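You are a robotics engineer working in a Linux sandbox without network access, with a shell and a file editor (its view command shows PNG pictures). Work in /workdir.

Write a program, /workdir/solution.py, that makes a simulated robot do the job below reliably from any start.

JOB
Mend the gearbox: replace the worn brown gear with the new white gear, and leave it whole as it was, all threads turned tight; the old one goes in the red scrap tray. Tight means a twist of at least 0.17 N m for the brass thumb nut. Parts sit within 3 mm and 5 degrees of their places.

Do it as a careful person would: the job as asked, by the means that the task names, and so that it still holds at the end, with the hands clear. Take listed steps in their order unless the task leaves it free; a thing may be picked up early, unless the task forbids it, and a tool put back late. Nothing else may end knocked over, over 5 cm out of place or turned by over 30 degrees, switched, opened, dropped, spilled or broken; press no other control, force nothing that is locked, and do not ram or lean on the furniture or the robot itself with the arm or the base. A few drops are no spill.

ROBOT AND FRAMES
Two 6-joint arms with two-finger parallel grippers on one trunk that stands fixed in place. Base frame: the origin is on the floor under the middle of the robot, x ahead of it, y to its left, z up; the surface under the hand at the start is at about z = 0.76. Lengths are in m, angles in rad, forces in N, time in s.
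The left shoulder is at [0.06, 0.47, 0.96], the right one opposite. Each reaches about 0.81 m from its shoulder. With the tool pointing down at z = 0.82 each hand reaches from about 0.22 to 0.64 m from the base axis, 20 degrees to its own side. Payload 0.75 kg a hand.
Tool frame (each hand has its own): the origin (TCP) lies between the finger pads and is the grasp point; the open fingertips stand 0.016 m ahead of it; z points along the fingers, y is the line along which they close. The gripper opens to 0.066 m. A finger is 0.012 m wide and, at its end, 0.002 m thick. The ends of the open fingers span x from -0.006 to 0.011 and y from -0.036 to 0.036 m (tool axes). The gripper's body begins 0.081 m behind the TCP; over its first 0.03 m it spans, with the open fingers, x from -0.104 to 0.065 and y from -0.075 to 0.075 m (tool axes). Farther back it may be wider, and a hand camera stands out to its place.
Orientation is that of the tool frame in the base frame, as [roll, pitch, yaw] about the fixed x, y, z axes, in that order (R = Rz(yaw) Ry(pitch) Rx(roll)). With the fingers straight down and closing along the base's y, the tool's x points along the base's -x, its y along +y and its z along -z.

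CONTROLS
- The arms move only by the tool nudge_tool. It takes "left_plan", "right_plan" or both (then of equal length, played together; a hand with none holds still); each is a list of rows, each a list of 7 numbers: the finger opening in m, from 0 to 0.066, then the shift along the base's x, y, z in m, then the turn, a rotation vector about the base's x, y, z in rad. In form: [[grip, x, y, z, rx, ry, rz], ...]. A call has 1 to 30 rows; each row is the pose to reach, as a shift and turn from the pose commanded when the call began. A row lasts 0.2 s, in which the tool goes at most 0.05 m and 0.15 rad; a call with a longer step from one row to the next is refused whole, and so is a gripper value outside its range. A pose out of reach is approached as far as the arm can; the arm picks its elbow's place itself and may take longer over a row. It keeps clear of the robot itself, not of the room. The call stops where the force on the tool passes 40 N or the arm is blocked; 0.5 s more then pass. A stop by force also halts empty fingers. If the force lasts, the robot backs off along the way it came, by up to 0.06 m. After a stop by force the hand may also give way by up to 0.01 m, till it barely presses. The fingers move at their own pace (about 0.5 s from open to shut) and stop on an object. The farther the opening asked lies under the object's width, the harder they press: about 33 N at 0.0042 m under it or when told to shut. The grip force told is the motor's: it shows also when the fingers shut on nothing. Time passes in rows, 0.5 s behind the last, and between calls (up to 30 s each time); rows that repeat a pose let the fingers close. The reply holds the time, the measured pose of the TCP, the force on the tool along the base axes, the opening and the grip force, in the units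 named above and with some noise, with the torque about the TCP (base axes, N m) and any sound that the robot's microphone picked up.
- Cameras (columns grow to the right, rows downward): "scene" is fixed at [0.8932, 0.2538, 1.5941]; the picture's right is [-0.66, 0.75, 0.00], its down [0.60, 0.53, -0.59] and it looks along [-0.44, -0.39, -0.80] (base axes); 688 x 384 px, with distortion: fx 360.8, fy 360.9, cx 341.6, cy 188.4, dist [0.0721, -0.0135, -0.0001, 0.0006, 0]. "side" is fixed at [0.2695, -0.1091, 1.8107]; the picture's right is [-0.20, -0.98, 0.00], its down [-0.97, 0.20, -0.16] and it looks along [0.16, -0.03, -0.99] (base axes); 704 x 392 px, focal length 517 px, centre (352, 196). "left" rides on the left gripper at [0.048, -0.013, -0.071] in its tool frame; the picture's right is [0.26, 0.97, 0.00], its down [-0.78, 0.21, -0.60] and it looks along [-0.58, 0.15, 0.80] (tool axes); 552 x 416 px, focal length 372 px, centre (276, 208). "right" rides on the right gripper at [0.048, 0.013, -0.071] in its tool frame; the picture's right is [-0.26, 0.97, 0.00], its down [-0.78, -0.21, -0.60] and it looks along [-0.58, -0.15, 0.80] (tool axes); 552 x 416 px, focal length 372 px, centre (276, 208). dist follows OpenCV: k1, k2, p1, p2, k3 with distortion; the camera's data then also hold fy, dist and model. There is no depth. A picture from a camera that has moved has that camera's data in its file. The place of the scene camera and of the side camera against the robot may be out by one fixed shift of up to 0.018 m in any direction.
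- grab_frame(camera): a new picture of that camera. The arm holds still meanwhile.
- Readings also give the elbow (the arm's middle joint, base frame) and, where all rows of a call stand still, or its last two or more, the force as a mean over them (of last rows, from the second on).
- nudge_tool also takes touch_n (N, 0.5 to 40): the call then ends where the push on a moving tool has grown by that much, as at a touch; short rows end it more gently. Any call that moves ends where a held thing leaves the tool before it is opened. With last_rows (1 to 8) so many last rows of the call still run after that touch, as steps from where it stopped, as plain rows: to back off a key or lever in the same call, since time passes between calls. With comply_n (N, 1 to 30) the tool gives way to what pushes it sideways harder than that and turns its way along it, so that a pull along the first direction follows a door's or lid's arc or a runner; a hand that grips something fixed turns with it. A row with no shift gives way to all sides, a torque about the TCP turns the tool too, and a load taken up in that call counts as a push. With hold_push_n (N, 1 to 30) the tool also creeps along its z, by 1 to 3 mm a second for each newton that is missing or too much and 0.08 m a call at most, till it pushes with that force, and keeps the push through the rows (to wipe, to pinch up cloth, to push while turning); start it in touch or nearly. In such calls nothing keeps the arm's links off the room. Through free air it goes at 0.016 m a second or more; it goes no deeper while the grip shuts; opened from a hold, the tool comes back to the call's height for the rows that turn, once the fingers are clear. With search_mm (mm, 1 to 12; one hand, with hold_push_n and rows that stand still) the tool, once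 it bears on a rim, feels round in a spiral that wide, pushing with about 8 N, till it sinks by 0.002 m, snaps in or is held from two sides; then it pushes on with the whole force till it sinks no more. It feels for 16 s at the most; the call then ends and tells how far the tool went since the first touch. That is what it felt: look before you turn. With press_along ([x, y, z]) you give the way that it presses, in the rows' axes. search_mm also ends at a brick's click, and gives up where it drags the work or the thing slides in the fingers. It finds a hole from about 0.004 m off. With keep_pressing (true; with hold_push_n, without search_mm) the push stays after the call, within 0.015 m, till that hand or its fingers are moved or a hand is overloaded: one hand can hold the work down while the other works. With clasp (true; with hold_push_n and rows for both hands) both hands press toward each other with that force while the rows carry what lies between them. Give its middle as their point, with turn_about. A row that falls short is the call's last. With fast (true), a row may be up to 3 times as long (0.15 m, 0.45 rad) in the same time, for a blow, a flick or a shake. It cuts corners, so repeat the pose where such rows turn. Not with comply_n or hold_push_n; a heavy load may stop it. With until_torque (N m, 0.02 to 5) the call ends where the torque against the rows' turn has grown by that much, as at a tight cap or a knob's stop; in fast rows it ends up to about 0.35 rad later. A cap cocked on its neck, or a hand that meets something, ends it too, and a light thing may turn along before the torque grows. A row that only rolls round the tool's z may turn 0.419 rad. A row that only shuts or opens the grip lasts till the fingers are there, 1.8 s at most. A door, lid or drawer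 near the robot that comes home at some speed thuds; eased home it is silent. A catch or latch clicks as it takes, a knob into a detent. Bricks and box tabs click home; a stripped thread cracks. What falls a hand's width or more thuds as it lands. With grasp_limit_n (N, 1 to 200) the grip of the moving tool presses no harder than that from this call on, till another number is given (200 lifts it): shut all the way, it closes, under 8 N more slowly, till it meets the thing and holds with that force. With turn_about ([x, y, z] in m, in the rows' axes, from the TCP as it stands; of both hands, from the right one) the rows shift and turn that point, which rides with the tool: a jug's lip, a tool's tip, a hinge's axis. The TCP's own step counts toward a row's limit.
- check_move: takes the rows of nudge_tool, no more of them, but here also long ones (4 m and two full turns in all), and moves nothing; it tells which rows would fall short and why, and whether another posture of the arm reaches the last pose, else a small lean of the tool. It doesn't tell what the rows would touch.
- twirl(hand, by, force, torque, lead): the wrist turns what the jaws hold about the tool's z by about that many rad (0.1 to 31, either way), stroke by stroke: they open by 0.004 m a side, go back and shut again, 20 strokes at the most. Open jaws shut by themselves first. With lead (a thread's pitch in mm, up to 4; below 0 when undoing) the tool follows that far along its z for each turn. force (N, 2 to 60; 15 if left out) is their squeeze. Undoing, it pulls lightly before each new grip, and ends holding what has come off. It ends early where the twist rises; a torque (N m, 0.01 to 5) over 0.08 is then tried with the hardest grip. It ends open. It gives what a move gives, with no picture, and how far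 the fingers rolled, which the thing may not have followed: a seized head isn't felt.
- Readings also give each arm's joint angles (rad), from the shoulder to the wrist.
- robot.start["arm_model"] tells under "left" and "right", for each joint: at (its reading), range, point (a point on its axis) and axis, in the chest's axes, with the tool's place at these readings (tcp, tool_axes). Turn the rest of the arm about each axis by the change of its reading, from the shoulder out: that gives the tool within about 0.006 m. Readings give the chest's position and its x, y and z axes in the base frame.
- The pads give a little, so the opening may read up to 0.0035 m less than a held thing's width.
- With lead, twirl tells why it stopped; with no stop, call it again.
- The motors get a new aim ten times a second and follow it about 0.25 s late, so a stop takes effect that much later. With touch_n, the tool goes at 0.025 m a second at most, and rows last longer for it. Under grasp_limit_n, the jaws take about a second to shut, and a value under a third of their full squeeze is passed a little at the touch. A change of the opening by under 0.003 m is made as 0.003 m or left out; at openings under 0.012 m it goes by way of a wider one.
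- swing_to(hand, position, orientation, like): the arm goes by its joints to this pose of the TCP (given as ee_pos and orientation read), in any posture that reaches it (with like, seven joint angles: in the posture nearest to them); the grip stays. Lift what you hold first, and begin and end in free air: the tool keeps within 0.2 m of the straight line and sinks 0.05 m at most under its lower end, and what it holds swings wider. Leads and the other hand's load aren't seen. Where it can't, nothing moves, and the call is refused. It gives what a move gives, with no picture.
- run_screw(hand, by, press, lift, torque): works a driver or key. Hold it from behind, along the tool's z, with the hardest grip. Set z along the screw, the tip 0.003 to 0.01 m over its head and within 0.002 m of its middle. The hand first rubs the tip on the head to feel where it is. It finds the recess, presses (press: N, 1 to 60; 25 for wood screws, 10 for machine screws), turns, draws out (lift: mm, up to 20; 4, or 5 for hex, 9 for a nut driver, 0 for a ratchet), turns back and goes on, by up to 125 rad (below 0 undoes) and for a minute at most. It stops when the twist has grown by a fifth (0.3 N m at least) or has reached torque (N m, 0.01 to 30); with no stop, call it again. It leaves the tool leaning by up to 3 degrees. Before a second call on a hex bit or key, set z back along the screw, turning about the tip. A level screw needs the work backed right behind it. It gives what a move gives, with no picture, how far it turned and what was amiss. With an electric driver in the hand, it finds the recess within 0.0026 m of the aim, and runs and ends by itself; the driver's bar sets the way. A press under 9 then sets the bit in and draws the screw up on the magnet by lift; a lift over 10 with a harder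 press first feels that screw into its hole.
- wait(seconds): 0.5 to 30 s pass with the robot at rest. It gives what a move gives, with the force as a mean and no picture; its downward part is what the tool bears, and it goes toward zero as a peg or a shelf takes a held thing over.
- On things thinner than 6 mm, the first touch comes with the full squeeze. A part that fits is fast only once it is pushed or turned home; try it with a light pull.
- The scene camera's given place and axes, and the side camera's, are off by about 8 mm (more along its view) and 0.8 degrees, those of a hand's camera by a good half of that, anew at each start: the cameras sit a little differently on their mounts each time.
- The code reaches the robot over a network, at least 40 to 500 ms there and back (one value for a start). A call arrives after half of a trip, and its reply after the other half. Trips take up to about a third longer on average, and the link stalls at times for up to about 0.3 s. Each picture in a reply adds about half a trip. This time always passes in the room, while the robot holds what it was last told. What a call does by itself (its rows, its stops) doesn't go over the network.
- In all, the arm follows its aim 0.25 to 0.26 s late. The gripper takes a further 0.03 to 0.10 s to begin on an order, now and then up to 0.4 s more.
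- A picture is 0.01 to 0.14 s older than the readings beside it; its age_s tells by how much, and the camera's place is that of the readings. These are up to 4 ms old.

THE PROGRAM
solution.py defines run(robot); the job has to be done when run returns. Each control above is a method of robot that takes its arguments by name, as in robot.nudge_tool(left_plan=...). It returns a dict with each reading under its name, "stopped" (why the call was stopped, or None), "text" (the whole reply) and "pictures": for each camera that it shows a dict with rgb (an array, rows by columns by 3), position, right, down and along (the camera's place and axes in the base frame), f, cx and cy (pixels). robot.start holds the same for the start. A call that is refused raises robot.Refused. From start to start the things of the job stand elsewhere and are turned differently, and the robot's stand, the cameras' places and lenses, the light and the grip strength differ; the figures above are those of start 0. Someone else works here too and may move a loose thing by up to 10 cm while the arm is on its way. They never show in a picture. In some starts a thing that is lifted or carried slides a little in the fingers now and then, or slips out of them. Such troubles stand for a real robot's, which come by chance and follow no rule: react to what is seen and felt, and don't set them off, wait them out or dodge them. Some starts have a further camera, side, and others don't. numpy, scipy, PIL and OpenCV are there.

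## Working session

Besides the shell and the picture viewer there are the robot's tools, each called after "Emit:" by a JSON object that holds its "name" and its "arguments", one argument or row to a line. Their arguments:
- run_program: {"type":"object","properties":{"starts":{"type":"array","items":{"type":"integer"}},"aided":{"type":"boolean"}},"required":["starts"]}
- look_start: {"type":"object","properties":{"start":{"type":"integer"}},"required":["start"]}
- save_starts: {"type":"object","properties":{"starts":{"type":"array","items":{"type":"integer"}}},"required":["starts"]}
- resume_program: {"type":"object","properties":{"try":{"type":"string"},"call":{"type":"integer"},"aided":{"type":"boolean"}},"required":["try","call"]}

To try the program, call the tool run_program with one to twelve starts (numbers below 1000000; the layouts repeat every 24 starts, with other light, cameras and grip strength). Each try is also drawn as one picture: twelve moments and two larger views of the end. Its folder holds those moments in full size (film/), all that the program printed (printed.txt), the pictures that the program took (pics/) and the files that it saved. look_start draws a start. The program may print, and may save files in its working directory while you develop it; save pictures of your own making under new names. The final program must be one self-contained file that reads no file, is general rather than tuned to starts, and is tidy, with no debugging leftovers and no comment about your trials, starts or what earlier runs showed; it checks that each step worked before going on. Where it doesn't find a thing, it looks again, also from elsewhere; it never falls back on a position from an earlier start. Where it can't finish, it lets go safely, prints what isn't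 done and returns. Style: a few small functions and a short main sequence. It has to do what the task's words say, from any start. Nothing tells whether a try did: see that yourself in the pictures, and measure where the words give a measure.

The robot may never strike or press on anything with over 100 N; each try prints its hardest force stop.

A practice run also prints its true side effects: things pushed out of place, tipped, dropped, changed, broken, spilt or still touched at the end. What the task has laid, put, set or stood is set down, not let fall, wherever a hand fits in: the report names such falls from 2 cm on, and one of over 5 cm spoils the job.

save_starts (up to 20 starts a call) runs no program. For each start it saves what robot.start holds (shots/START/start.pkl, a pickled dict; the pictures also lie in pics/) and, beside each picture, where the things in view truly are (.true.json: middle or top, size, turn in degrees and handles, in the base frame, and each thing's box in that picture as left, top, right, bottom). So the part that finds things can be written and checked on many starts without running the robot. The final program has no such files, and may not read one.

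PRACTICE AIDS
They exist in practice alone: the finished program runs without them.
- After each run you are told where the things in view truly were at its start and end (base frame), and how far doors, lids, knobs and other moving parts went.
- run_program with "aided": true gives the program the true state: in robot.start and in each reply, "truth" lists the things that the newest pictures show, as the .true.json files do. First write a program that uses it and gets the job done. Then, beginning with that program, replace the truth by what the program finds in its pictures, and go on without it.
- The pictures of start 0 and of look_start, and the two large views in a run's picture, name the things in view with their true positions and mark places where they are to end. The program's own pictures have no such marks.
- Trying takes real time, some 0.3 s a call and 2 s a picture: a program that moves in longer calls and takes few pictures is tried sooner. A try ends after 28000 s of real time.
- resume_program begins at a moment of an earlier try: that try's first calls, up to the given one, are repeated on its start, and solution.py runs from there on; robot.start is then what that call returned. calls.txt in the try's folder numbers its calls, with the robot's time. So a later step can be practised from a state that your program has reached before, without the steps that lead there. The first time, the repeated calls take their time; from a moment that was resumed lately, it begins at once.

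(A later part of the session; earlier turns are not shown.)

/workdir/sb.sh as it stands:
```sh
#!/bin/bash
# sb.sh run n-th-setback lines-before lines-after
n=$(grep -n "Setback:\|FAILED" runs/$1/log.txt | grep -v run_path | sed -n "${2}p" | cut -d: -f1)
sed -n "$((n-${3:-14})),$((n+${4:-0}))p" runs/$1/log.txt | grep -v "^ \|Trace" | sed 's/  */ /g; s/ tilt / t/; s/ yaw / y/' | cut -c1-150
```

```bash
cd /workdir && echo "== 5"; ./sb.sh 023_start5 1 22 12; echo ...; ./sb.sh 023_start5 3 14 0; echo ...; ./sb.sh 023_start5 4 14 0; echo "== 9"; ./sb.sh 023_start9 1 9 0; ./sb.sh 023_start9 3 16 10
```

```text
== 5
[386 p117 t712] settle miss [-0.3 -0.9 -0.7] r G [10.1 -0.2 35.8] z[-4.8 -0.3] F[ 0. -1.2 -2.3] w55.3
[387 p118 t712] fit COVER 0.85 at [484. -82.4 849.2] t0.2 y-99.9
[387 p118 t712] hold [ 1.56 -0.24 30.94] t[-4.99 0.37]
[388 p118 t715] settle miss [-1.8 -0.3 4.1] r G [ 9.8 -1.8 40.5] z[-5. -0.6] F[-13.4 -12.3 -1.6] w55.3
[389 p119 t715] fit COVER 0.87 at [482.4 -81.7 853.9] t0.1 y-99.8
[389 p119 t715] hold [ 1.57 -0.25 30.95] t[-5. 0.43]
[390 p119 t718] settle miss [1.6 1.5 3.7] r G [ 7.4 1.3 40.2] z[-5.6 0.1] F[2.5 1.4 3.1] w55.3
[391 p120 t718] fit COVER 0.87 at [486.3 -79.6 853.6] t0.8 y-99.9
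[391 p120 t718] hold [ 1.58 -0.26 30.97] t[-5.01 0.45]
[392 p120 t721] settle miss [-0.1 0.6 -1.6] r G [ 8.6 -0.2 34.9] z[-5. -0.6] F[2.4 2.2 3.1] w55.3
[393 p121 t721] fit COVER 0.88 at [484.2 -80.8 848.3] t0.1 y-99.9
[393 p121 t721] hold [ 1.56 -0.28 30.96] t[-4.98 0.49]
[394 p121 t724] line miss [-0.1 0.3 3.5] r G [ 8.9 -0.1 29.5] z[-5. -0.4] F[-4.3 -2.9 1.2] w55.3
[395 p121 t727] line miss [-0.3 0. 5.7] r G [ 9.2 -0.4 4.7] z[-5.5 0. ] F[ 7.6 5.9 11.4] w55.3
[396 p121 t744] send {'hold_push_n': 6, 'search_mm': 3} r G [ 9.5 -0.7 4.3] z[-6.1 0.7] F[15.1 12.1 6.9] w55.3 M[-0.36 0.12 0.07] q6 -0.69
[397 p121 t746] line miss [-0. 0.3 5.7] r G [ 8.8 -0.1 4.7] z[-4.6 -0.5] F[-0.8 -5. 5. ] w55.3
[398 p121 t764] send {'hold_push_n': 6, 'search_mm': 3} r G [ 9. -0.3 3.6] z[-6.8 2. ] F[ 8. 3.1 10. ] w55.5 M[-0.29 -0.05 1.02] q6 -0.63
[399 p121 t765] line miss [0.9 1.4 8.2] r G [7.6 0.6 7.2] z[-5.9 -0.9] F[-16.4 -12.5 -0.3] w55.3
[400 p121 t775] STOP stopped in row 2 (right hand): it sank and bears again, or is held from two sides; the commanded pose is now the measured one
[400 p121 t775] send {'hold_push_n': 6, 'search_mm': 3} r G [6.4 0.6 2.8] z[-5.9 -1.5] F[10.1 9.9 5.2] w55.4 M[-0.42 0.14 -0.1 ] q6 -0.75
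[401 p121 t776] line miss [1. 4.5 4.9] r G [4.6 0.2 3.9] z[-5.5 0.7] F[13.4 8.2 -7.7] w55.4
[402 p121 t795] send {'hold_push_n': 6, 'search_mm': 3} r G [3.6 0.3 1.6] z[-7.8 4.3] F[15.4 8.6 7.6] w57.3 M[-0.42 0.05 1.22] q6 -0.51
[402 p121 t795] Setback: the cover doesn't go home
[403 p121 t797] line miss [-0.4 -1. -9.6] r G [ 4.7 0. 12. ] z[-7. 3.6] F[ 4.7 0.9 -15.7] w57.5
[404 p121 t803] line miss [ -3.3 -3. -16.4] r G [ 8.2 -2.6 74.2] z[-5.7 1.6] F[ 0.1 0. -6.2] w56.2
[404 p121 t803] spot cover [ 365. -488. 760.]
[406 p122 t807] fit COVER 0.14 at [ 368.1 -487.1 817.8] t2.9 y180.0
[406 p122 t807] hold [ 1.56 -0.28 30.96] t[-4.98 0.49]
[407 p122 t812] line miss [-1.6 0.6 -2. ] r W [ 362.3 -487.4 790. ] z[4.7 0.5] F[-3.4 2.7 3.2] w55.6
[408 p122 t813] send {'hold_push_n': 1, 'press_along': [0, 0, -1]} r W [ 362.2 -487.6 789. ] z[4.5 0.5] F[-2.8 2. 3.9] w55.6 M[0.03 0.04 0.01] q6 -0.0
[409 p122 t814] grip r W [ 362.2 -488. 788.6] z[4.6 0.4] F[-1.8 0.8 4.1] w65.7 ff 0.2
[410 p122 t818] line miss [ 2.5 -0.1 0.1] r W [ 361.5 -488.5 828.5] z[4.9 0.3] F[-0.2 1.1 -6. ] w65.7
[411 p123 t818] track COVER 0.97 at [ 360.9 -487. 758.5] t0.5 y-177.4
[413 p124 t822] track box 0.90 at [481.2 -73.2 844.9] t0.1 y-98.8
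[415 p125 t825] track box 0.81 at [481.6 -73.6 845.8] t0.2 y-98.7
...
[453 p141 t892] hold [ 1.71 -0.29 30.35] t[-4.61 0.49]
[454 p141 t896] settle miss [0.4 0.4 0.5] r G [ 8.3 0.3 36.4] z[-4.7 -0.3] F[-5.2 -4. 0.3] w55.3
[455 p142 t896] fit COVER 0.86 at [481. -80.4 850.4] t0.2 y-98.9
[455 p142 t896] hold [ 1.71 -0.29 30.33] t[-4.62 0.47]
[456 p142 t899] line miss [-0.8 -0.7 -1.3] r G [ 9.6 -0.7 24. ] z[-4.5 -0.3] F[2.7 3.8 3.1] w55.3
[457 p142 t901] line miss [-0.3 -0. 5.5] r G [ 8.8 -0.3 3.9] z[-4.8 -0.3] F[ 6.4 5.1 12.2] w55.3
[458 p142 t918] send {'hold_push_n': 6, 'search_mm': 3} r G [ 9.2 -0.6 3.5] z[-5.3 0.5] F[17.3 12.7 6. ] w55.3 M[-0.36 0.14 -0.13] q6 -0.70
[459 p142 t920] line miss [-0.2 -0.9 5.4] r G [ 9.6 -0.1 3.7] z[-4.4 -0.5] F[-10.6 -12.8 3.4] w55.3
[460 p142 t937] send {'hold_push_n': 6, 'search_mm': 3} r G [9.3 1.6 2.8] z[-5.5 -2.1] F[-20.8 -5.6 5.9] w55.8 M[-0.12 -0.5 -0.16] q6 -0.67
[461 p142 t939] line miss [ 0.6 -0.7 5.2] r G [9.4 0.7 3.6] z[-5.8 -0.8] F[ 9.5 16.5 -3.7] w55.3
[462 p142 t957] send {'hold_push_n': 6, 'search_mm': 3} r G [9.1 0.1 1.3] z[-7.6 5. ] F[17.2 6.2 9. ] w55.8 M[-0.13 0.43 -0.84] q6 -0.77
[463 p142 t959] line miss [0.4 2.8 5.7] r G [ 5.9 -0.1 4.1] z[-5. 0.8] F[ -6.7 -14.3 -1.4] w55.3
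[464 p142 t968] STOP stopped in row 2 (right hand): it sank and bears again, or is held from two sides; the commanded pose is now the measured one
[464 p142 t968] send {'hold_push_n': 6, 'search_mm': 3} r G [5.2 0.2 1.2] z[-4.7 0. ] F[11.4 10.8 4.5] w55.5 M[-0.38 0.12 0.04] q6 -0.63
[464 p142 t968] Setback: the cover doesn't go home
...
[694 p203 t1405] TORQUE [0.14 0.13] [ 0.27 -0.02 -0.03]
[695 p203 t1407] line miss [2.2 1.6 1.9] r G [-45.2 -13.8 48.4] z[-10.7 6.7] F[-3.4 -3.9 -4.6] w36.0
[697 p204 t1409] track box 0.80 at [488.5 -69.7 843.4] t0.2 y-101.6
[697 p204 t1409] match NUT 0.82 at [496.9 -25.2 844.1] t0.0 y-101.6
[697 p204 t1409] ON PIN thumb nut [ 0.67 -0.73 0.75] 0.82
[698 p204 t1412] settle miss [-0.7 -2.3 -4.9] r G [-40.9 -1.9 43.7] z[-12. 7.8] F[-6. -6.5 -1.4] w36.0
[699 p205 t1412] track box 0.81 at [489. -69.6 844.5] t0.2 y-101.4
[699 p205 t1412] match NUT 0.75 at [497.3 -25. 845.1] t0.0 y-101.4
[699 p205 t1412] ON PIN thumb nut [ 0.67 -0.72 0.59] 0.75
[700 p205 t1416] settle miss [ 0.9 -0.3 -0.4] r G [-43.1 -0.8 48.1] z[-13.3 8.9] F[ 0.1 -0.3 -0.4] w36.0
[701 p206 t1416] track box 0.85 at [488.8 -69.4 844.8] t0.3 y-101.5
[701 p206 t1416] match NUT 0.68 at [497.2 -25.1 845.3] t0.0 y-101.5
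[701 p206 t1416] ON PIN thumb nut [ 0.84 -0.54 0.44] 0.68
[702 p206 t1419] line miss [-1.6 -2.2 -4.9] r G [-40.8 -2.9 21.4] z[-12.7 8.2] F[1.2 0.7 2.5] w36.0
[702 p206 t1419] Setback: the fingers don't get around the thumb nut
== 9
[65 p28 t138] offsets [ 0. -0.01 0.34 -0.06 -0.67 1.24] mount [ 45.73 12.88 -63.3 ] box [469.16 -65.07 841.89] -84.50921881579973 tray [ 0.31 -0.23 0.
[65 p28 t138] STEP 2 take_off knob real 187 cpu 15
[68 p29 t148] track box 0.85 at [468.9 -65.1 841.7] t0.1 y-84.6
[71 p30 t153] track box 0.82 at [469.6 -63.8 843.2] t0.2 y-84.5
[72 p30 t156] settle miss [-1.4 -2.1 -4.8] r G [10.9 -1.6 63. ] z[-3.9 -0.3] F[-7.4 -6.6 0.3] w35.9
[73 p31 t156] track box 0.81 at [469.9 -65.1 841.9] t0.1 y-84.6
[74 p31 t160] settle miss [0.5 1.4 1.9] r G [ 7.5 0.6 69.6] z[-4.2 0.4] F[3.7 2.3 3.6] w35.9
[75 p32 t160] track box 0.77 at [470.1 -65.4 842. ] t0.2 y-84.5
[76 p32 t163] line miss [-3.1 -1. -4.3] r G [ 9.6 -3.2 41.4] z[-3.6 -0.5] F[-6.6 -5.7 -0.7] w35.9
[76 p32 t163] Setback: the fingers don't get around the knob
[679 p184 t1369] settle miss [ 0.1 0.1 -0.6] r G [45.7 0.8 52.2] z[-0.5 0.1] F[3.2 1.9 2.6] w23.8
[680 p185 t1369] fit NUT 0.75 at [ 472.5 -110.2 868.4] t0.4 y-93.7
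[680 p185 t1369] hold [ 1.07 0.19 25.25] t[-0.72 0.19]
[680 p185 t1369] track box 0.76 at [468.9 -64.3 839.5] t0.3 y-84.1
[681 p185 t1373] settle miss [1.5 0.2 0. ] r G [45.7 2.3 40.8] z[-0.4 0.5] F[6.8 5.9 5. ] w23.8
[682 p186 t1373] fit NUT 0.73 at [ 475. -110. 855.1] t0.2 y-93.7
[682 p186 t1373] hold [ 1.1 0.18 25.19] t[-0.81 0.19]
[682 p186 t1373] track box 0.72 at [468.7 -64.5 839.1] t0.4 y-84.1
[683 p186 t1376] settle miss [-0.4 -0.6 0.4] r G [46.4 0.3 41.1] z[-0.9 0.7] F[2.3 0.7 3.2] w23.8
[684 p187 t1376] fit NUT 0.73 at [ 473.1 -110.8 855. ] t0.2 y-93.7
[684 p187 t1376] hold [ 1.13 0.18 25.19] t[-0.88 0.18]
[684 p187 t1376] track box 0.60 at [468.5 -64.6 842.2] t0.2 y-84.1
[685 p187 t1381] settle miss [-0.8 0.6 -0.9] r G [45.1 0. 39.8] z[-0.6 0.3] F[2.3 3.2 2.6] w23.8
[686 p188 t1381] fit NUT 0.72 at [ 472.4 -109.7 856.7] t0.4 y-93.8
[686 p188 t1381] hold [ 1.08 0.17 25.28] t[-0.96 0.17]
[686 p188 t1381] track box 0.57 at [468.4 -64.6 842.1] t0.3 y-84.1
[686 p188 t1381] Setback: the gearbox is not where it was
[687 p188 t1384] line miss [2.4 2. 0.7] r G [43.4 2.6 60.5] z[-0.7 0.6] F[-0.4 0.6 -5.9] w23.8
[688 p188 t1388] line miss [-0.2 0.9 -0.9] r G [42.4 2.5 91.9] z[-0.8 0.6] F[-0.8 -0.7 -5.8] w23.8
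[688 p188 t1388] spot thumb nut [320. -89. 760.]
[690 p189 t1390] fit NUT 0.77 at [323.4 -86.9 811.5] t2.0 y-75.3
[690 p189 t1390] hold [ 1.15 0.18 25.27] t[-1.05 0.16]
[691 p189 t1395] line miss [-2.1 -0.5 -0.9] r W [318.5 -89. 785.4] z[0.5 1. ] F[-0.5 -0.7 1.7] w23.8
[692 p189 t1397] send {'hold_push_n': 1, 'press_along': [0, 0, -1]} r W [318.8 -88.9 783.9] z[0.5 1. ] F[ 0. -0.4 2.9] w23.8 M[-0.09 0.02 -0.08] q6 -0
[693 p189 t1398] grip r W [317.7 -89.3 783.1] z[0.2 0.9] F[-3.2 -3.8 2.1] w45.6 ff 0.1
[694 p189 t1402] line miss [-0.1 1.7 -1.1] r W [317.5 -88.2 822. ] z[0.4 0.9] F[ 1. -0.7 -5.7] w45.6
[695 p190 t1402] track NUT 0.85 at [318.1 -89.3 756.6] t0.5 y-74.6
```

```bash
cd /workdir && wc -l src/*.py && cat src/a_geometry.py src/c_hand.py
```

```text
  207 src/a_geometry.py
  139 src/b_view.py
  223 src/c_hand.py
  283 src/d_find.py
  494 src/e_job.py
  114 src/z_dev.py
 1460 total
"""Swaps the gearbox's worn gear for the new one and puts the gearbox together again.

Things are found by fitting their edges to the hand cameras' pictures. Poses are 4x4 matrices in
the base frame; shapes are written in mm. The gearbox's frame lies on top of its cover, with x
toward the motor. A part's frame lies at the foot of its bore.
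"""
import cv2
import numpy as np
from numpy.linalg import inv, norm
from scipy.optimize import least_squares
from scipy.spatial import ConvexHull
from scipy.spatial.transform import Rotation

MM = 0.001
TABLE = 0.76
CARRY = 0.935  # height of the tool at which a held part clears the gearbox


class Unfinished(Exception):
    """A step could not be done."""


class Setback(Exception):
    """A step went wrong and is worth another go."""


# ---------------------------------------------------------------- poses

def pose(rotation=np.eye(3), place=(0, 0, 0)):
    result = np.eye(4)
    result[:3, :3], result[:3, 3] = rotation, place
    return result


def shift(x=0.0, y=0.0, z=0.0):
    return pose(place=(x, y, z))


def turn(x=0.0, y=0.0, z=0.0):
    return pose(Rotation.from_rotvec([x, y, z]).as_matrix())


def twist(vector):
    return shift(*vector[:3]) @ turn(*vector[3:])


def untwist(frame):
    return np.r_[frame[:3, 3], Rotation.from_matrix(frame[:3, :3]).as_rotvec()]


def apply(frame, points):
    return np.asarray(points) @ frame[:3, :3].T + frame[:3, 3]


def gap(start, end):
    """Shift and rotation vector, along the base's axes, from one pose to another."""
    return np.r_[end[:3, 3] - start[:3, 3], untwist(end @ inv(start))[3:]]


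def heading(frame):
    return np.arctan2(frame[1, 0], frame[0, 0])


def tilt(frame):
    return np.arccos(np.clip(frame[2, 2], -1, 1))


def level(frame):
    return shift(*frame[:3, 3]) @ turn(z=heading(frame))


def at_height(frame, z):
    return shift(z=z - frame[2, 3]) @ frame


def wrap(angle):
    return (angle + np.pi) % (2 * np.pi) - np.pi


DOWN = turn(y=np.pi)
ROUND = np.arange(24) * np.pi / 12


# ---------------------------------------------------------------- shapes

def segment(a, b, step=2.0):
    """Points along a straight edge, each followed by the edge's direction."""
    a, b = np.array(a, float), np.array(b, float)
    count = max(1, int(norm(b - a) / step))
    points = a + np.outer((np.arange(count) + 0.5) / count, b - a)
    return np.hstack([points * MM, np.tile((b - a) / norm(b - a), (count, 1))])


def contour(corners, z, step=2.0):
    return np.vstack([segment((*corners[i - 1], z), (*corners[i], z), step) for i in range(len(corners))])


def oblong(x0, x1, y0, y1):
    return [(x0, y0), (x1, y0), (x1, y1), (x0, y1)]


def circle(radius, x=0.0, count=16):
    return [(x + radius * np.cos(a), radius * np.sin(a)) for a in np.arange(count) * 2 * np.pi / count]


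def ring(radius, z, x=0.0):
    count = max(12, int(radius * 3.2))
    return contour(circle(radius / np.cos(np.pi / count), x, count), z, 100)


def solid(points, grow=-0.4):
    """The planes that bound the convex hull of some points."""
    planes = np.unique(ConvexHull(np.array(points) * MM).equations.round(6), axis=0)
    return planes - [0, 0, 0, grow * MM]


def prism(corners, z0, z1):
    return solid([(*corner, z) for corner in corners for z in (z0, z1)])


def hidden(eye, points, solids):
    result = np.zeros(len(points), bool)
    for planes in solids:
        rate = (points - eye) @ planes[:, :3].T + 1e-12
        crossing = -(planes[:, :3] @ eye + planes[:, 3]) / rate
        enter = np.where(rate < 0, crossing, -np.inf).max(1)
        leave = np.where(rate > 0, crossing, np.inf).min(1)
        result |= (enter < leave) & (enter < 1) & (leave > 0)
    return result


class Shape:
    """Sharp edges, upright cylinders (x, radius, z0, z1), the solids that can hide them, and rounded
    rims (x, radius, z), of which only the far half makes an edge."""

    def __init__(self, edges=(), posts=(), solids=(), rims=()):
        self.edges, self.posts, self.solids, self.rims = list(edges), list(posts), list(solids), list(rims)

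    def __add__(self, other):
        return Shape(self.edges + other.edges, self.posts + other.posts, self.solids + other.solids,
                     self.rims + other.rims)

    def moved(self, x, z):
        return Shape([edge + [x * MM, 0, z * MM, 0, 0, 0] for edge in self.edges],
                     [(at + x, radius, z0 + z, z1 + z) for at, radius, z0, z1 in self.posts],
                     [planes @ shift(-x * MM, 0, -z * MM) for planes in self.solids],
                     [(at + x, radius, top + z) for at, radius, top in self.rims])

    def outline(self, eye):
        """The edges that show from a point of view."""
        edges = list(self.edges)
        for x, radius, z0, z1 in self.posts:
            way = eye[:2] / MM - [x, 0]
            spread = np.arccos(min(1, radius / (norm(way) + 1e-9)))
            for angle in np.arctan2(way[1], way[0]) + np.array([spread, -spread]):
                flank = x + radius * np.cos(angle), radius * np.sin(angle)
                edges.append(segment((*flank, z0), (*flank, z1)))
        for x, radius, z in self.rims:
            rim = ring(radius, z, x)
            edges.append(rim[(rim[:, :2] - [x * MM, 0]) @ (eye[:2] - [x * MM, 0]) < 0])
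        edges = np.vstack(edges)
        return edges[~hidden(eye, edges[:, :3], self.solids)]


def drum(radius, z0, z1):
    return Shape([ring(radius, z0), ring(radius, z1)], [(0, radius, z0, z1)], [prism(circle(radius), z0, z1)])


def pin(x, radius, top):
    return Shape([ring(2, top, x)], [(x, radius, -37, top - 2)], [prism(circle(radius, x), -40, top - 1)])


def finger_edges(width):
    lines = [((0.5, -0.07, 17.2), (8, 0.08, 17.5), 0.9), ((10, 4.13, 12), (19.1, 24.9, -35), 1.7),
             ((-2.78, 0.46, 12), (-20, 5.2, -35), 1.7)]
    return Shape([segment(*[(x, side * (width / MM / 2 + y), z) for x, y, z in (a, b)], step)
                  for a, b, step in lines for side in (1, -1)])


def finger_solids(width):
    cuts = (17.5, (0, 8.5), 1.5), (12, (-3, 10.2), 4.2), (-55, (-28, 23), 34)
    return [solid([(x, side * (width / MM / 2 + y), z) for z, xs, thick in cuts for x in xs for y in (0, thick)], 0.5)
            for side in (1, -1)]


TEETH = [(radius * np.cos(angle), radius * np.sin(angle)) for k in range(28)
         for radius, angle in zip((16, 17.95, 17.95, 16), (k + np.array([-0.4, -0.16, 0.16, 0.4])) * np.pi / 14)]
ARROW = [(-38.8, 1.94), (-20.8, 1.94), (-20.8, 6.7), (-9.2, 0), (-20.8, -6.7), (-20.8, -1.94), (-38.8, -1.94)]
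LID = oblong(-65.6, 49.6, -28.05, 28.05)
CASE = oblong(-57.6, 57.6, -28.05, 28.05)
PLATE = oblong(-75.4, 186, -44.3, 75.8)

GEAR = drum(8, 9, 21) + Shape([ring(3.16, 21), contour(TEETH, 9)], solids=[prism(circle(15.5), 0, 9)])
COLLAR = drum(10, 0, 12) + Shape([ring(3.3, 12)])
NUT = drum(6, 0, 9) + drum(12.45, 9, 19.2) + Shape([ring(3.07, 19.2)])
KNOB = Shape([ring(6.7, 0), ring(10.65, 16.2)], [(0, 6.7, 0, 15), (0, 10.7, 16.5, 24.5)],
             [prism(circle(6.7), 0, 17), prism(circle(10.7), 16.2, 25)], [(0, 10.6, 25.1)])
COVER = Shape([contour(LID, 30, 2.3), contour(ARROW, 30.5)] + [ring(3.55, 30, x) for x in (-54, 0, 38)],
              solids=[prism(LID, 0, 30)])
FRAME = (Shape([contour(PLATE, -79, 4.2), contour(CASE, -42, 3.8)],
               solids=[prism(CASE, -42, -38), prism(oblong(88, 200, -30, 60), -79, 30),
                       prism(oblong(57, 90, 8, 32), -46, -22)])
         + pin(8, 3, 30) + pin(46, 2.85, 12) + pin(-46, 2.85, 12))
RIM = Shape([contour(oblong(-57.5, 57.5, -28, 28), -30, 2.3), contour(oblong(-55.5, 55.5, -26, 26), -30, 2.3),
             ring(2.3, -29, -21.3)],
            solids=[prism(oblong(-57.5, 57.5, y - 1, y + 1), -42, -30) for y in (-27, 27)]
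            + [prism(oblong(x - 1, x + 1, -28, 28), -42, -30) for x in (-56.5, 56.5)])


# ---------------------------------------------------------------- arms

WRIST = 0.2  # from the wrist's centre to the tool
REACH = 0.581  # how far from the shoulder the wrist's centre is taken for fine work
PLAY = np.array([0.011, 0.034, 0.03, 0.006, -0.009, 0.012])  # joint travel that overcomes friction
EASE = np.array([0.004, 0, 0, 0.002, 0, 0.004])  # joint travel that stops the creep after a move
STILL = np.zeros(6)


def ramp(start, end, step=0.04, angle=0.13):
    count = int(np.ceil(max(1, norm((end - start)[:3]) / step, norm((end - start)[3:]) / angle)))
    return [start + (end - start) * k / count for k in range(1, count + 1)]


class Hand:
    """One arm with its gripper and camera. Poses are true ones, as far as it is calibrated."""

    def __init__(self, robot, side):
        self.robot, self.side, self.reply = robot, side, robot.start
        self.model = robot.start["arm_model"][side]
        self.chest = shift(*robot.start["chest position"])
        self.shoulder = apply(self.chest, self.model["point"][1])
        self.sign = k = 1 if side == "left" else -1
        axes = [[0.2561 * k, -0.776, -0.5763], [0.9666, 0.2047 * k, 0.1539 * k], [-0.0014 * k, -0.5965, 0.8026]]
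        self.mount = self.drawn_mount = pose(Rotation.from_matrix(axes).as_matrix(), (0.0485, -0.0125 * k, -0.0709))
        self.offsets = np.zeros(6)  # of the joints from their readings
        self.axis = None  # the commanded direction of the fingers, as long as it is known
        self.opening = 0.066
        self.other, self.resting = None, True
        self.part = self.hold = None  # what it holds, and that part's pose in the tool's frame

    def reading(self, name):
        return np.array(self.reply[f"{self.side}_{name}"])

    @property
    def joints(self):
        return np.delete(self.reading("joint angles"), 2)

    @property
    def roll(self):
        return -self.sign * (self.joints[5] + self.offsets[5])

    @property
    def width(self):
        return float(self.reading("gripper_width"))

    @property
    def read(self):
        return pose(Rotation.from_euler("xyz", self.reading("orientation")).as_matrix(), self.reading("ee_pos"))

    @property
    def tool(self):
        return self.correction(self.joints, self.offsets) @ self.read

    def correction(self, joints, offsets):
        return self.forward(joints + offsets)[0] @ inv(self.forward(joints)[0])

    def forward(self, joints):
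        """The tool's pose and Jacobian at these joint angles."""
        frame, hinges = self.chest, []
        for k, angle in zip((0, 1, 3, 4, 5, 6), joints):
            axis, point = np.array(self.model["axis"][k]), np.array(self.model["point"][k])
            axis = axis / norm(axis)
            hinges.append((frame[:3, :3] @ axis, apply(frame, point)))
            frame = frame @ shift(*point) @ turn(*axis * (angle - self.model["at"][k])) @ shift(*-point)
        frame = frame @ pose(Rotation.from_matrix(np.array(self.model["tool_axes"]).T).as_matrix(), self.model["tcp"])
        axes, points = np.array(hinges).transpose(1, 0, 2)
        return frame, np.hstack([np.cross(axes, frame[:3, 3] - points), axes]).T

    def inverse(self, target):
        """The joint readings at which the tool has this pose."""
        joints = self.joints
        for _ in range(60):
            frame, slopes = self.forward(joints)
            step = np.linalg.solve(slopes.T @ slopes + 1e-5 * np.eye(6), slopes.T @ gap(frame, target))
            joints = joints + step * min(1, 0.2 / (abs(step).max() + 1e-12))
            if abs(step).max() < 1e-5:
                break
        return np.r_[joints[:5], wrap(joints[5])] - self.offsets

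    def way_to(self, target):
        return gap(self.read, self.forward(self.inverse(target))[0])

    def radius(self, points):
        return norm(np.asarray(points)[..., :2] - self.shoulder[:2], axis=-1)

    def stretch(self, target):
        return norm(apply(target, (0, 0, -WRIST)) - self.shoulder)

    def facing(self, place):
        """The tool pointing down at a place, with its wrist unrolled."""
        x, y = np.asarray(place)[:2] - self.shoulder[:2]
        return shift(*place) @ turn(z=np.arctan2(y, x)) @ DOWN

    def viewpoint(self, place, distance, roll=0.0, lean=0.0, aside=0.0):
        """A pose within reach from which the camera sees a place between the fingers."""
        sight = apply(self.mount, np.array([0, -0.25, 1]) * distance)
        for more in np.arange(0, 0.9, 0.05):
            target = self.facing(place) @ turn(-aside, -lean - more) @ turn(z=roll) @ shift(*-sight)
            if self.stretch(target) < 0.57:
                break
        return target

    def send(self, rows, openings=None, **options):
        """Plays rows of shifts and turns and tells why they were stopped, if they were."""
        plan = [[float(opening), *map(float, row)] for opening, row in zip(openings or [self.opening] * 30, rows)]
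        self.reply = self.robot.nudge_tool(**{f"{self.side}_plan": plan}, **options)
        stop = self.reply["stopped"]
        self.axis = None if stop or self.axis is None else apply(turn(*rows[-1][3:]), self.axis)
        if self.part and self.width < self.part.width - 5 * MM:
            raise Setback(f"the {self.part.name} slipped out of the fingers")
        return stop

    def swing(self, target):
        """Goes by the joints, which also makes the commanded pose a known one."""
        joints = self.inverse(target)
        frame = self.forward(joints)[0]
        self.reply = self.robot.swing_to(hand=self.side, position=frame[:3, 3].tolist(),
                                         orientation=Rotation.from_matrix(frame[:3, :3]).as_euler("xyz").tolist(),
                                         like=np.insert(joints, 2, 0).tolist())
        self.axis = frame[:3, 2]

    def go(self, *targets, step=0.04, **options):
        """Moves through poses, to within some millimetres."""
        rows = [STILL]
        for target in targets:
            rows += ramp(rows[-1], self.way_to(target), step)
        rows, done, stop = rows[1:] + rows[-1:], STILL, None
        while rows and not stop:
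            stop = self.send([gap(twist(done), twist(row)) for row in rows[:30]], **options)
            rows, done = rows[30:], rows[:30][-1]
        return stop

    def raised(self, target):
        """A pose, lifted to a height that clears everything and drawn in to where that can be reached."""
        target = at_height(target, max(CARRY, target[2, 3]))
        inward = (self.shoulder - target[:3, 3]) * [1, 1, 0]
        return shift(*inward / norm(inward) * max(0, self.stretch(target) - 0.588)) @ target

    def travel(self, target):
        """Moves to a pose by way of a height that clears everything, once the other hand is out of the way."""
        if not self.other.resting:
            self.other.rest()
        self.resting = False
        if abs(self.inverse(target)[5] - self.joints[5]) > 2:
            self.go(self.raised(self.tool))
            self.swing(self.raised(shift(z=0.02) @ self.raised(target)))
            self.go(target)
        else:
            self.go(self.raised(self.tool), self.raised(target), target)
        if norm(gap(self.tool, target)[:3]) > 0.04:
            raise Setback(f"the {self.side} arm doesn't get where it should")

    def slack(self, way):
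        """The move that takes up the friction of the three big joints toward the given directions."""
        frame, slopes = self.forward(self.joints)
        torque = -(slopes[:3] + np.cross(slopes[3:].T, -WRIST * frame[:3, 2]).T).T @ self.reading("force")
        lever = self.radius(apply(frame, (0, 0, -WRIST))) / 0.5
        wanted = np.array([0, -0.7 * lever, -0.15]) + np.array([0.5, 2.1 * lever, 1.2]) * way[:3]
        return slopes[:, :3] @ (wanted - torque[:3]) * 0.0068

    def relax(self):
        self.send([self.slack(STILL)] * 3)

    def line(self, target, step=0.004):
        """A short straight move that allows for the joints' friction."""
        start = self.slack(np.clip((self.inverse(target) - self.joints) / 0.008, -1, 1))
        end = start + self.way_to(target)
        step = max(step, norm((end - start)[:3]) / 24)
        return self.send(ramp(STILL, start) + ramp(start, end, step) + [end] * 2)

    def settle(self, target, again=False):
        """Comes to a pose with every joint moving its usual way, so that friction leaves the same error."""
        slopes = self.forward(self.inverse(target))[1]
        end = self.way_to(target) + (slopes @ EASE if again else self.slack(np.ones(6)))
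        back = end - slopes @ PLAY
        self.send(ramp(STILL, back, 0.03) + [back] + ramp(back, end, 0.008) + [end] * 2 + [end - slopes @ EASE] * 2)

    def servo(self, target, measure, sideways, upward, again=False):
        """Settles on a pose, and again for as long as measure() gives one that is too far off."""
        for k in range(6):
            self.settle(target, again or k > 0)
            target = measure()
            miss = gap(self.tool, target)
            if norm(miss[:2]) < sideways * (1 + k / 4) and abs(miss[2]) < upward * (1 + k / 4):
                break
        return target

    def rolling(self, angle, step=0.415):
        count = int(np.ceil(abs(angle) / step)) or 1
        axis = self.read[:3, 2] if self.axis is None else self.axis
        return [np.r_[0, 0, 0, axis * angle * k / count] for k in range(1, count + 1)]

    def roll_to(self, angle):
        rows = self.rolling(angle - self.roll)
        self.send(rows + rows[-1:])

    def grip(self, opening):
        self.opening = opening
        self.send([STILL] * 2, grasp_limit_n=200)

    def look(self):
        picture = self.robot.grab_frame(camera=self.side)["pictures"][self.side]
        return View(picture, self.tool @ self.mount, [planes @ self.mount for planes in finger_solids(self.width)])

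    def look_at(self, place, distance, **attitude):
        self.travel(self.viewpoint(place, distance, **attitude))
        return self.look()

    def find_fingers(self, view):
        """Tells the camera's seat on the gripper from where the fingers show."""
        blinds, view.blinds = view.blinds, []
        shape, slack = finger_edges(self.width), np.repeat([5 * MM, 0.01], 3)
        guesses = [view.camera @ shift(z=depth * MM) @ inv(self.mount) for depth in range(-15, 16, 3)]
        tool, share = view.fit(shape, view.match(shape, guesses, 40, slack)[0], slack, (2, 2))
        view.blinds = blinds
        return (inv(tool) @ view.camera, view.matches) if share > 0.7 else (self.mount, None)

    def rest(self):
        self.travel(self.facing((0.3, 0.52 * self.sign, 1.03)))
        self.resting = True
```

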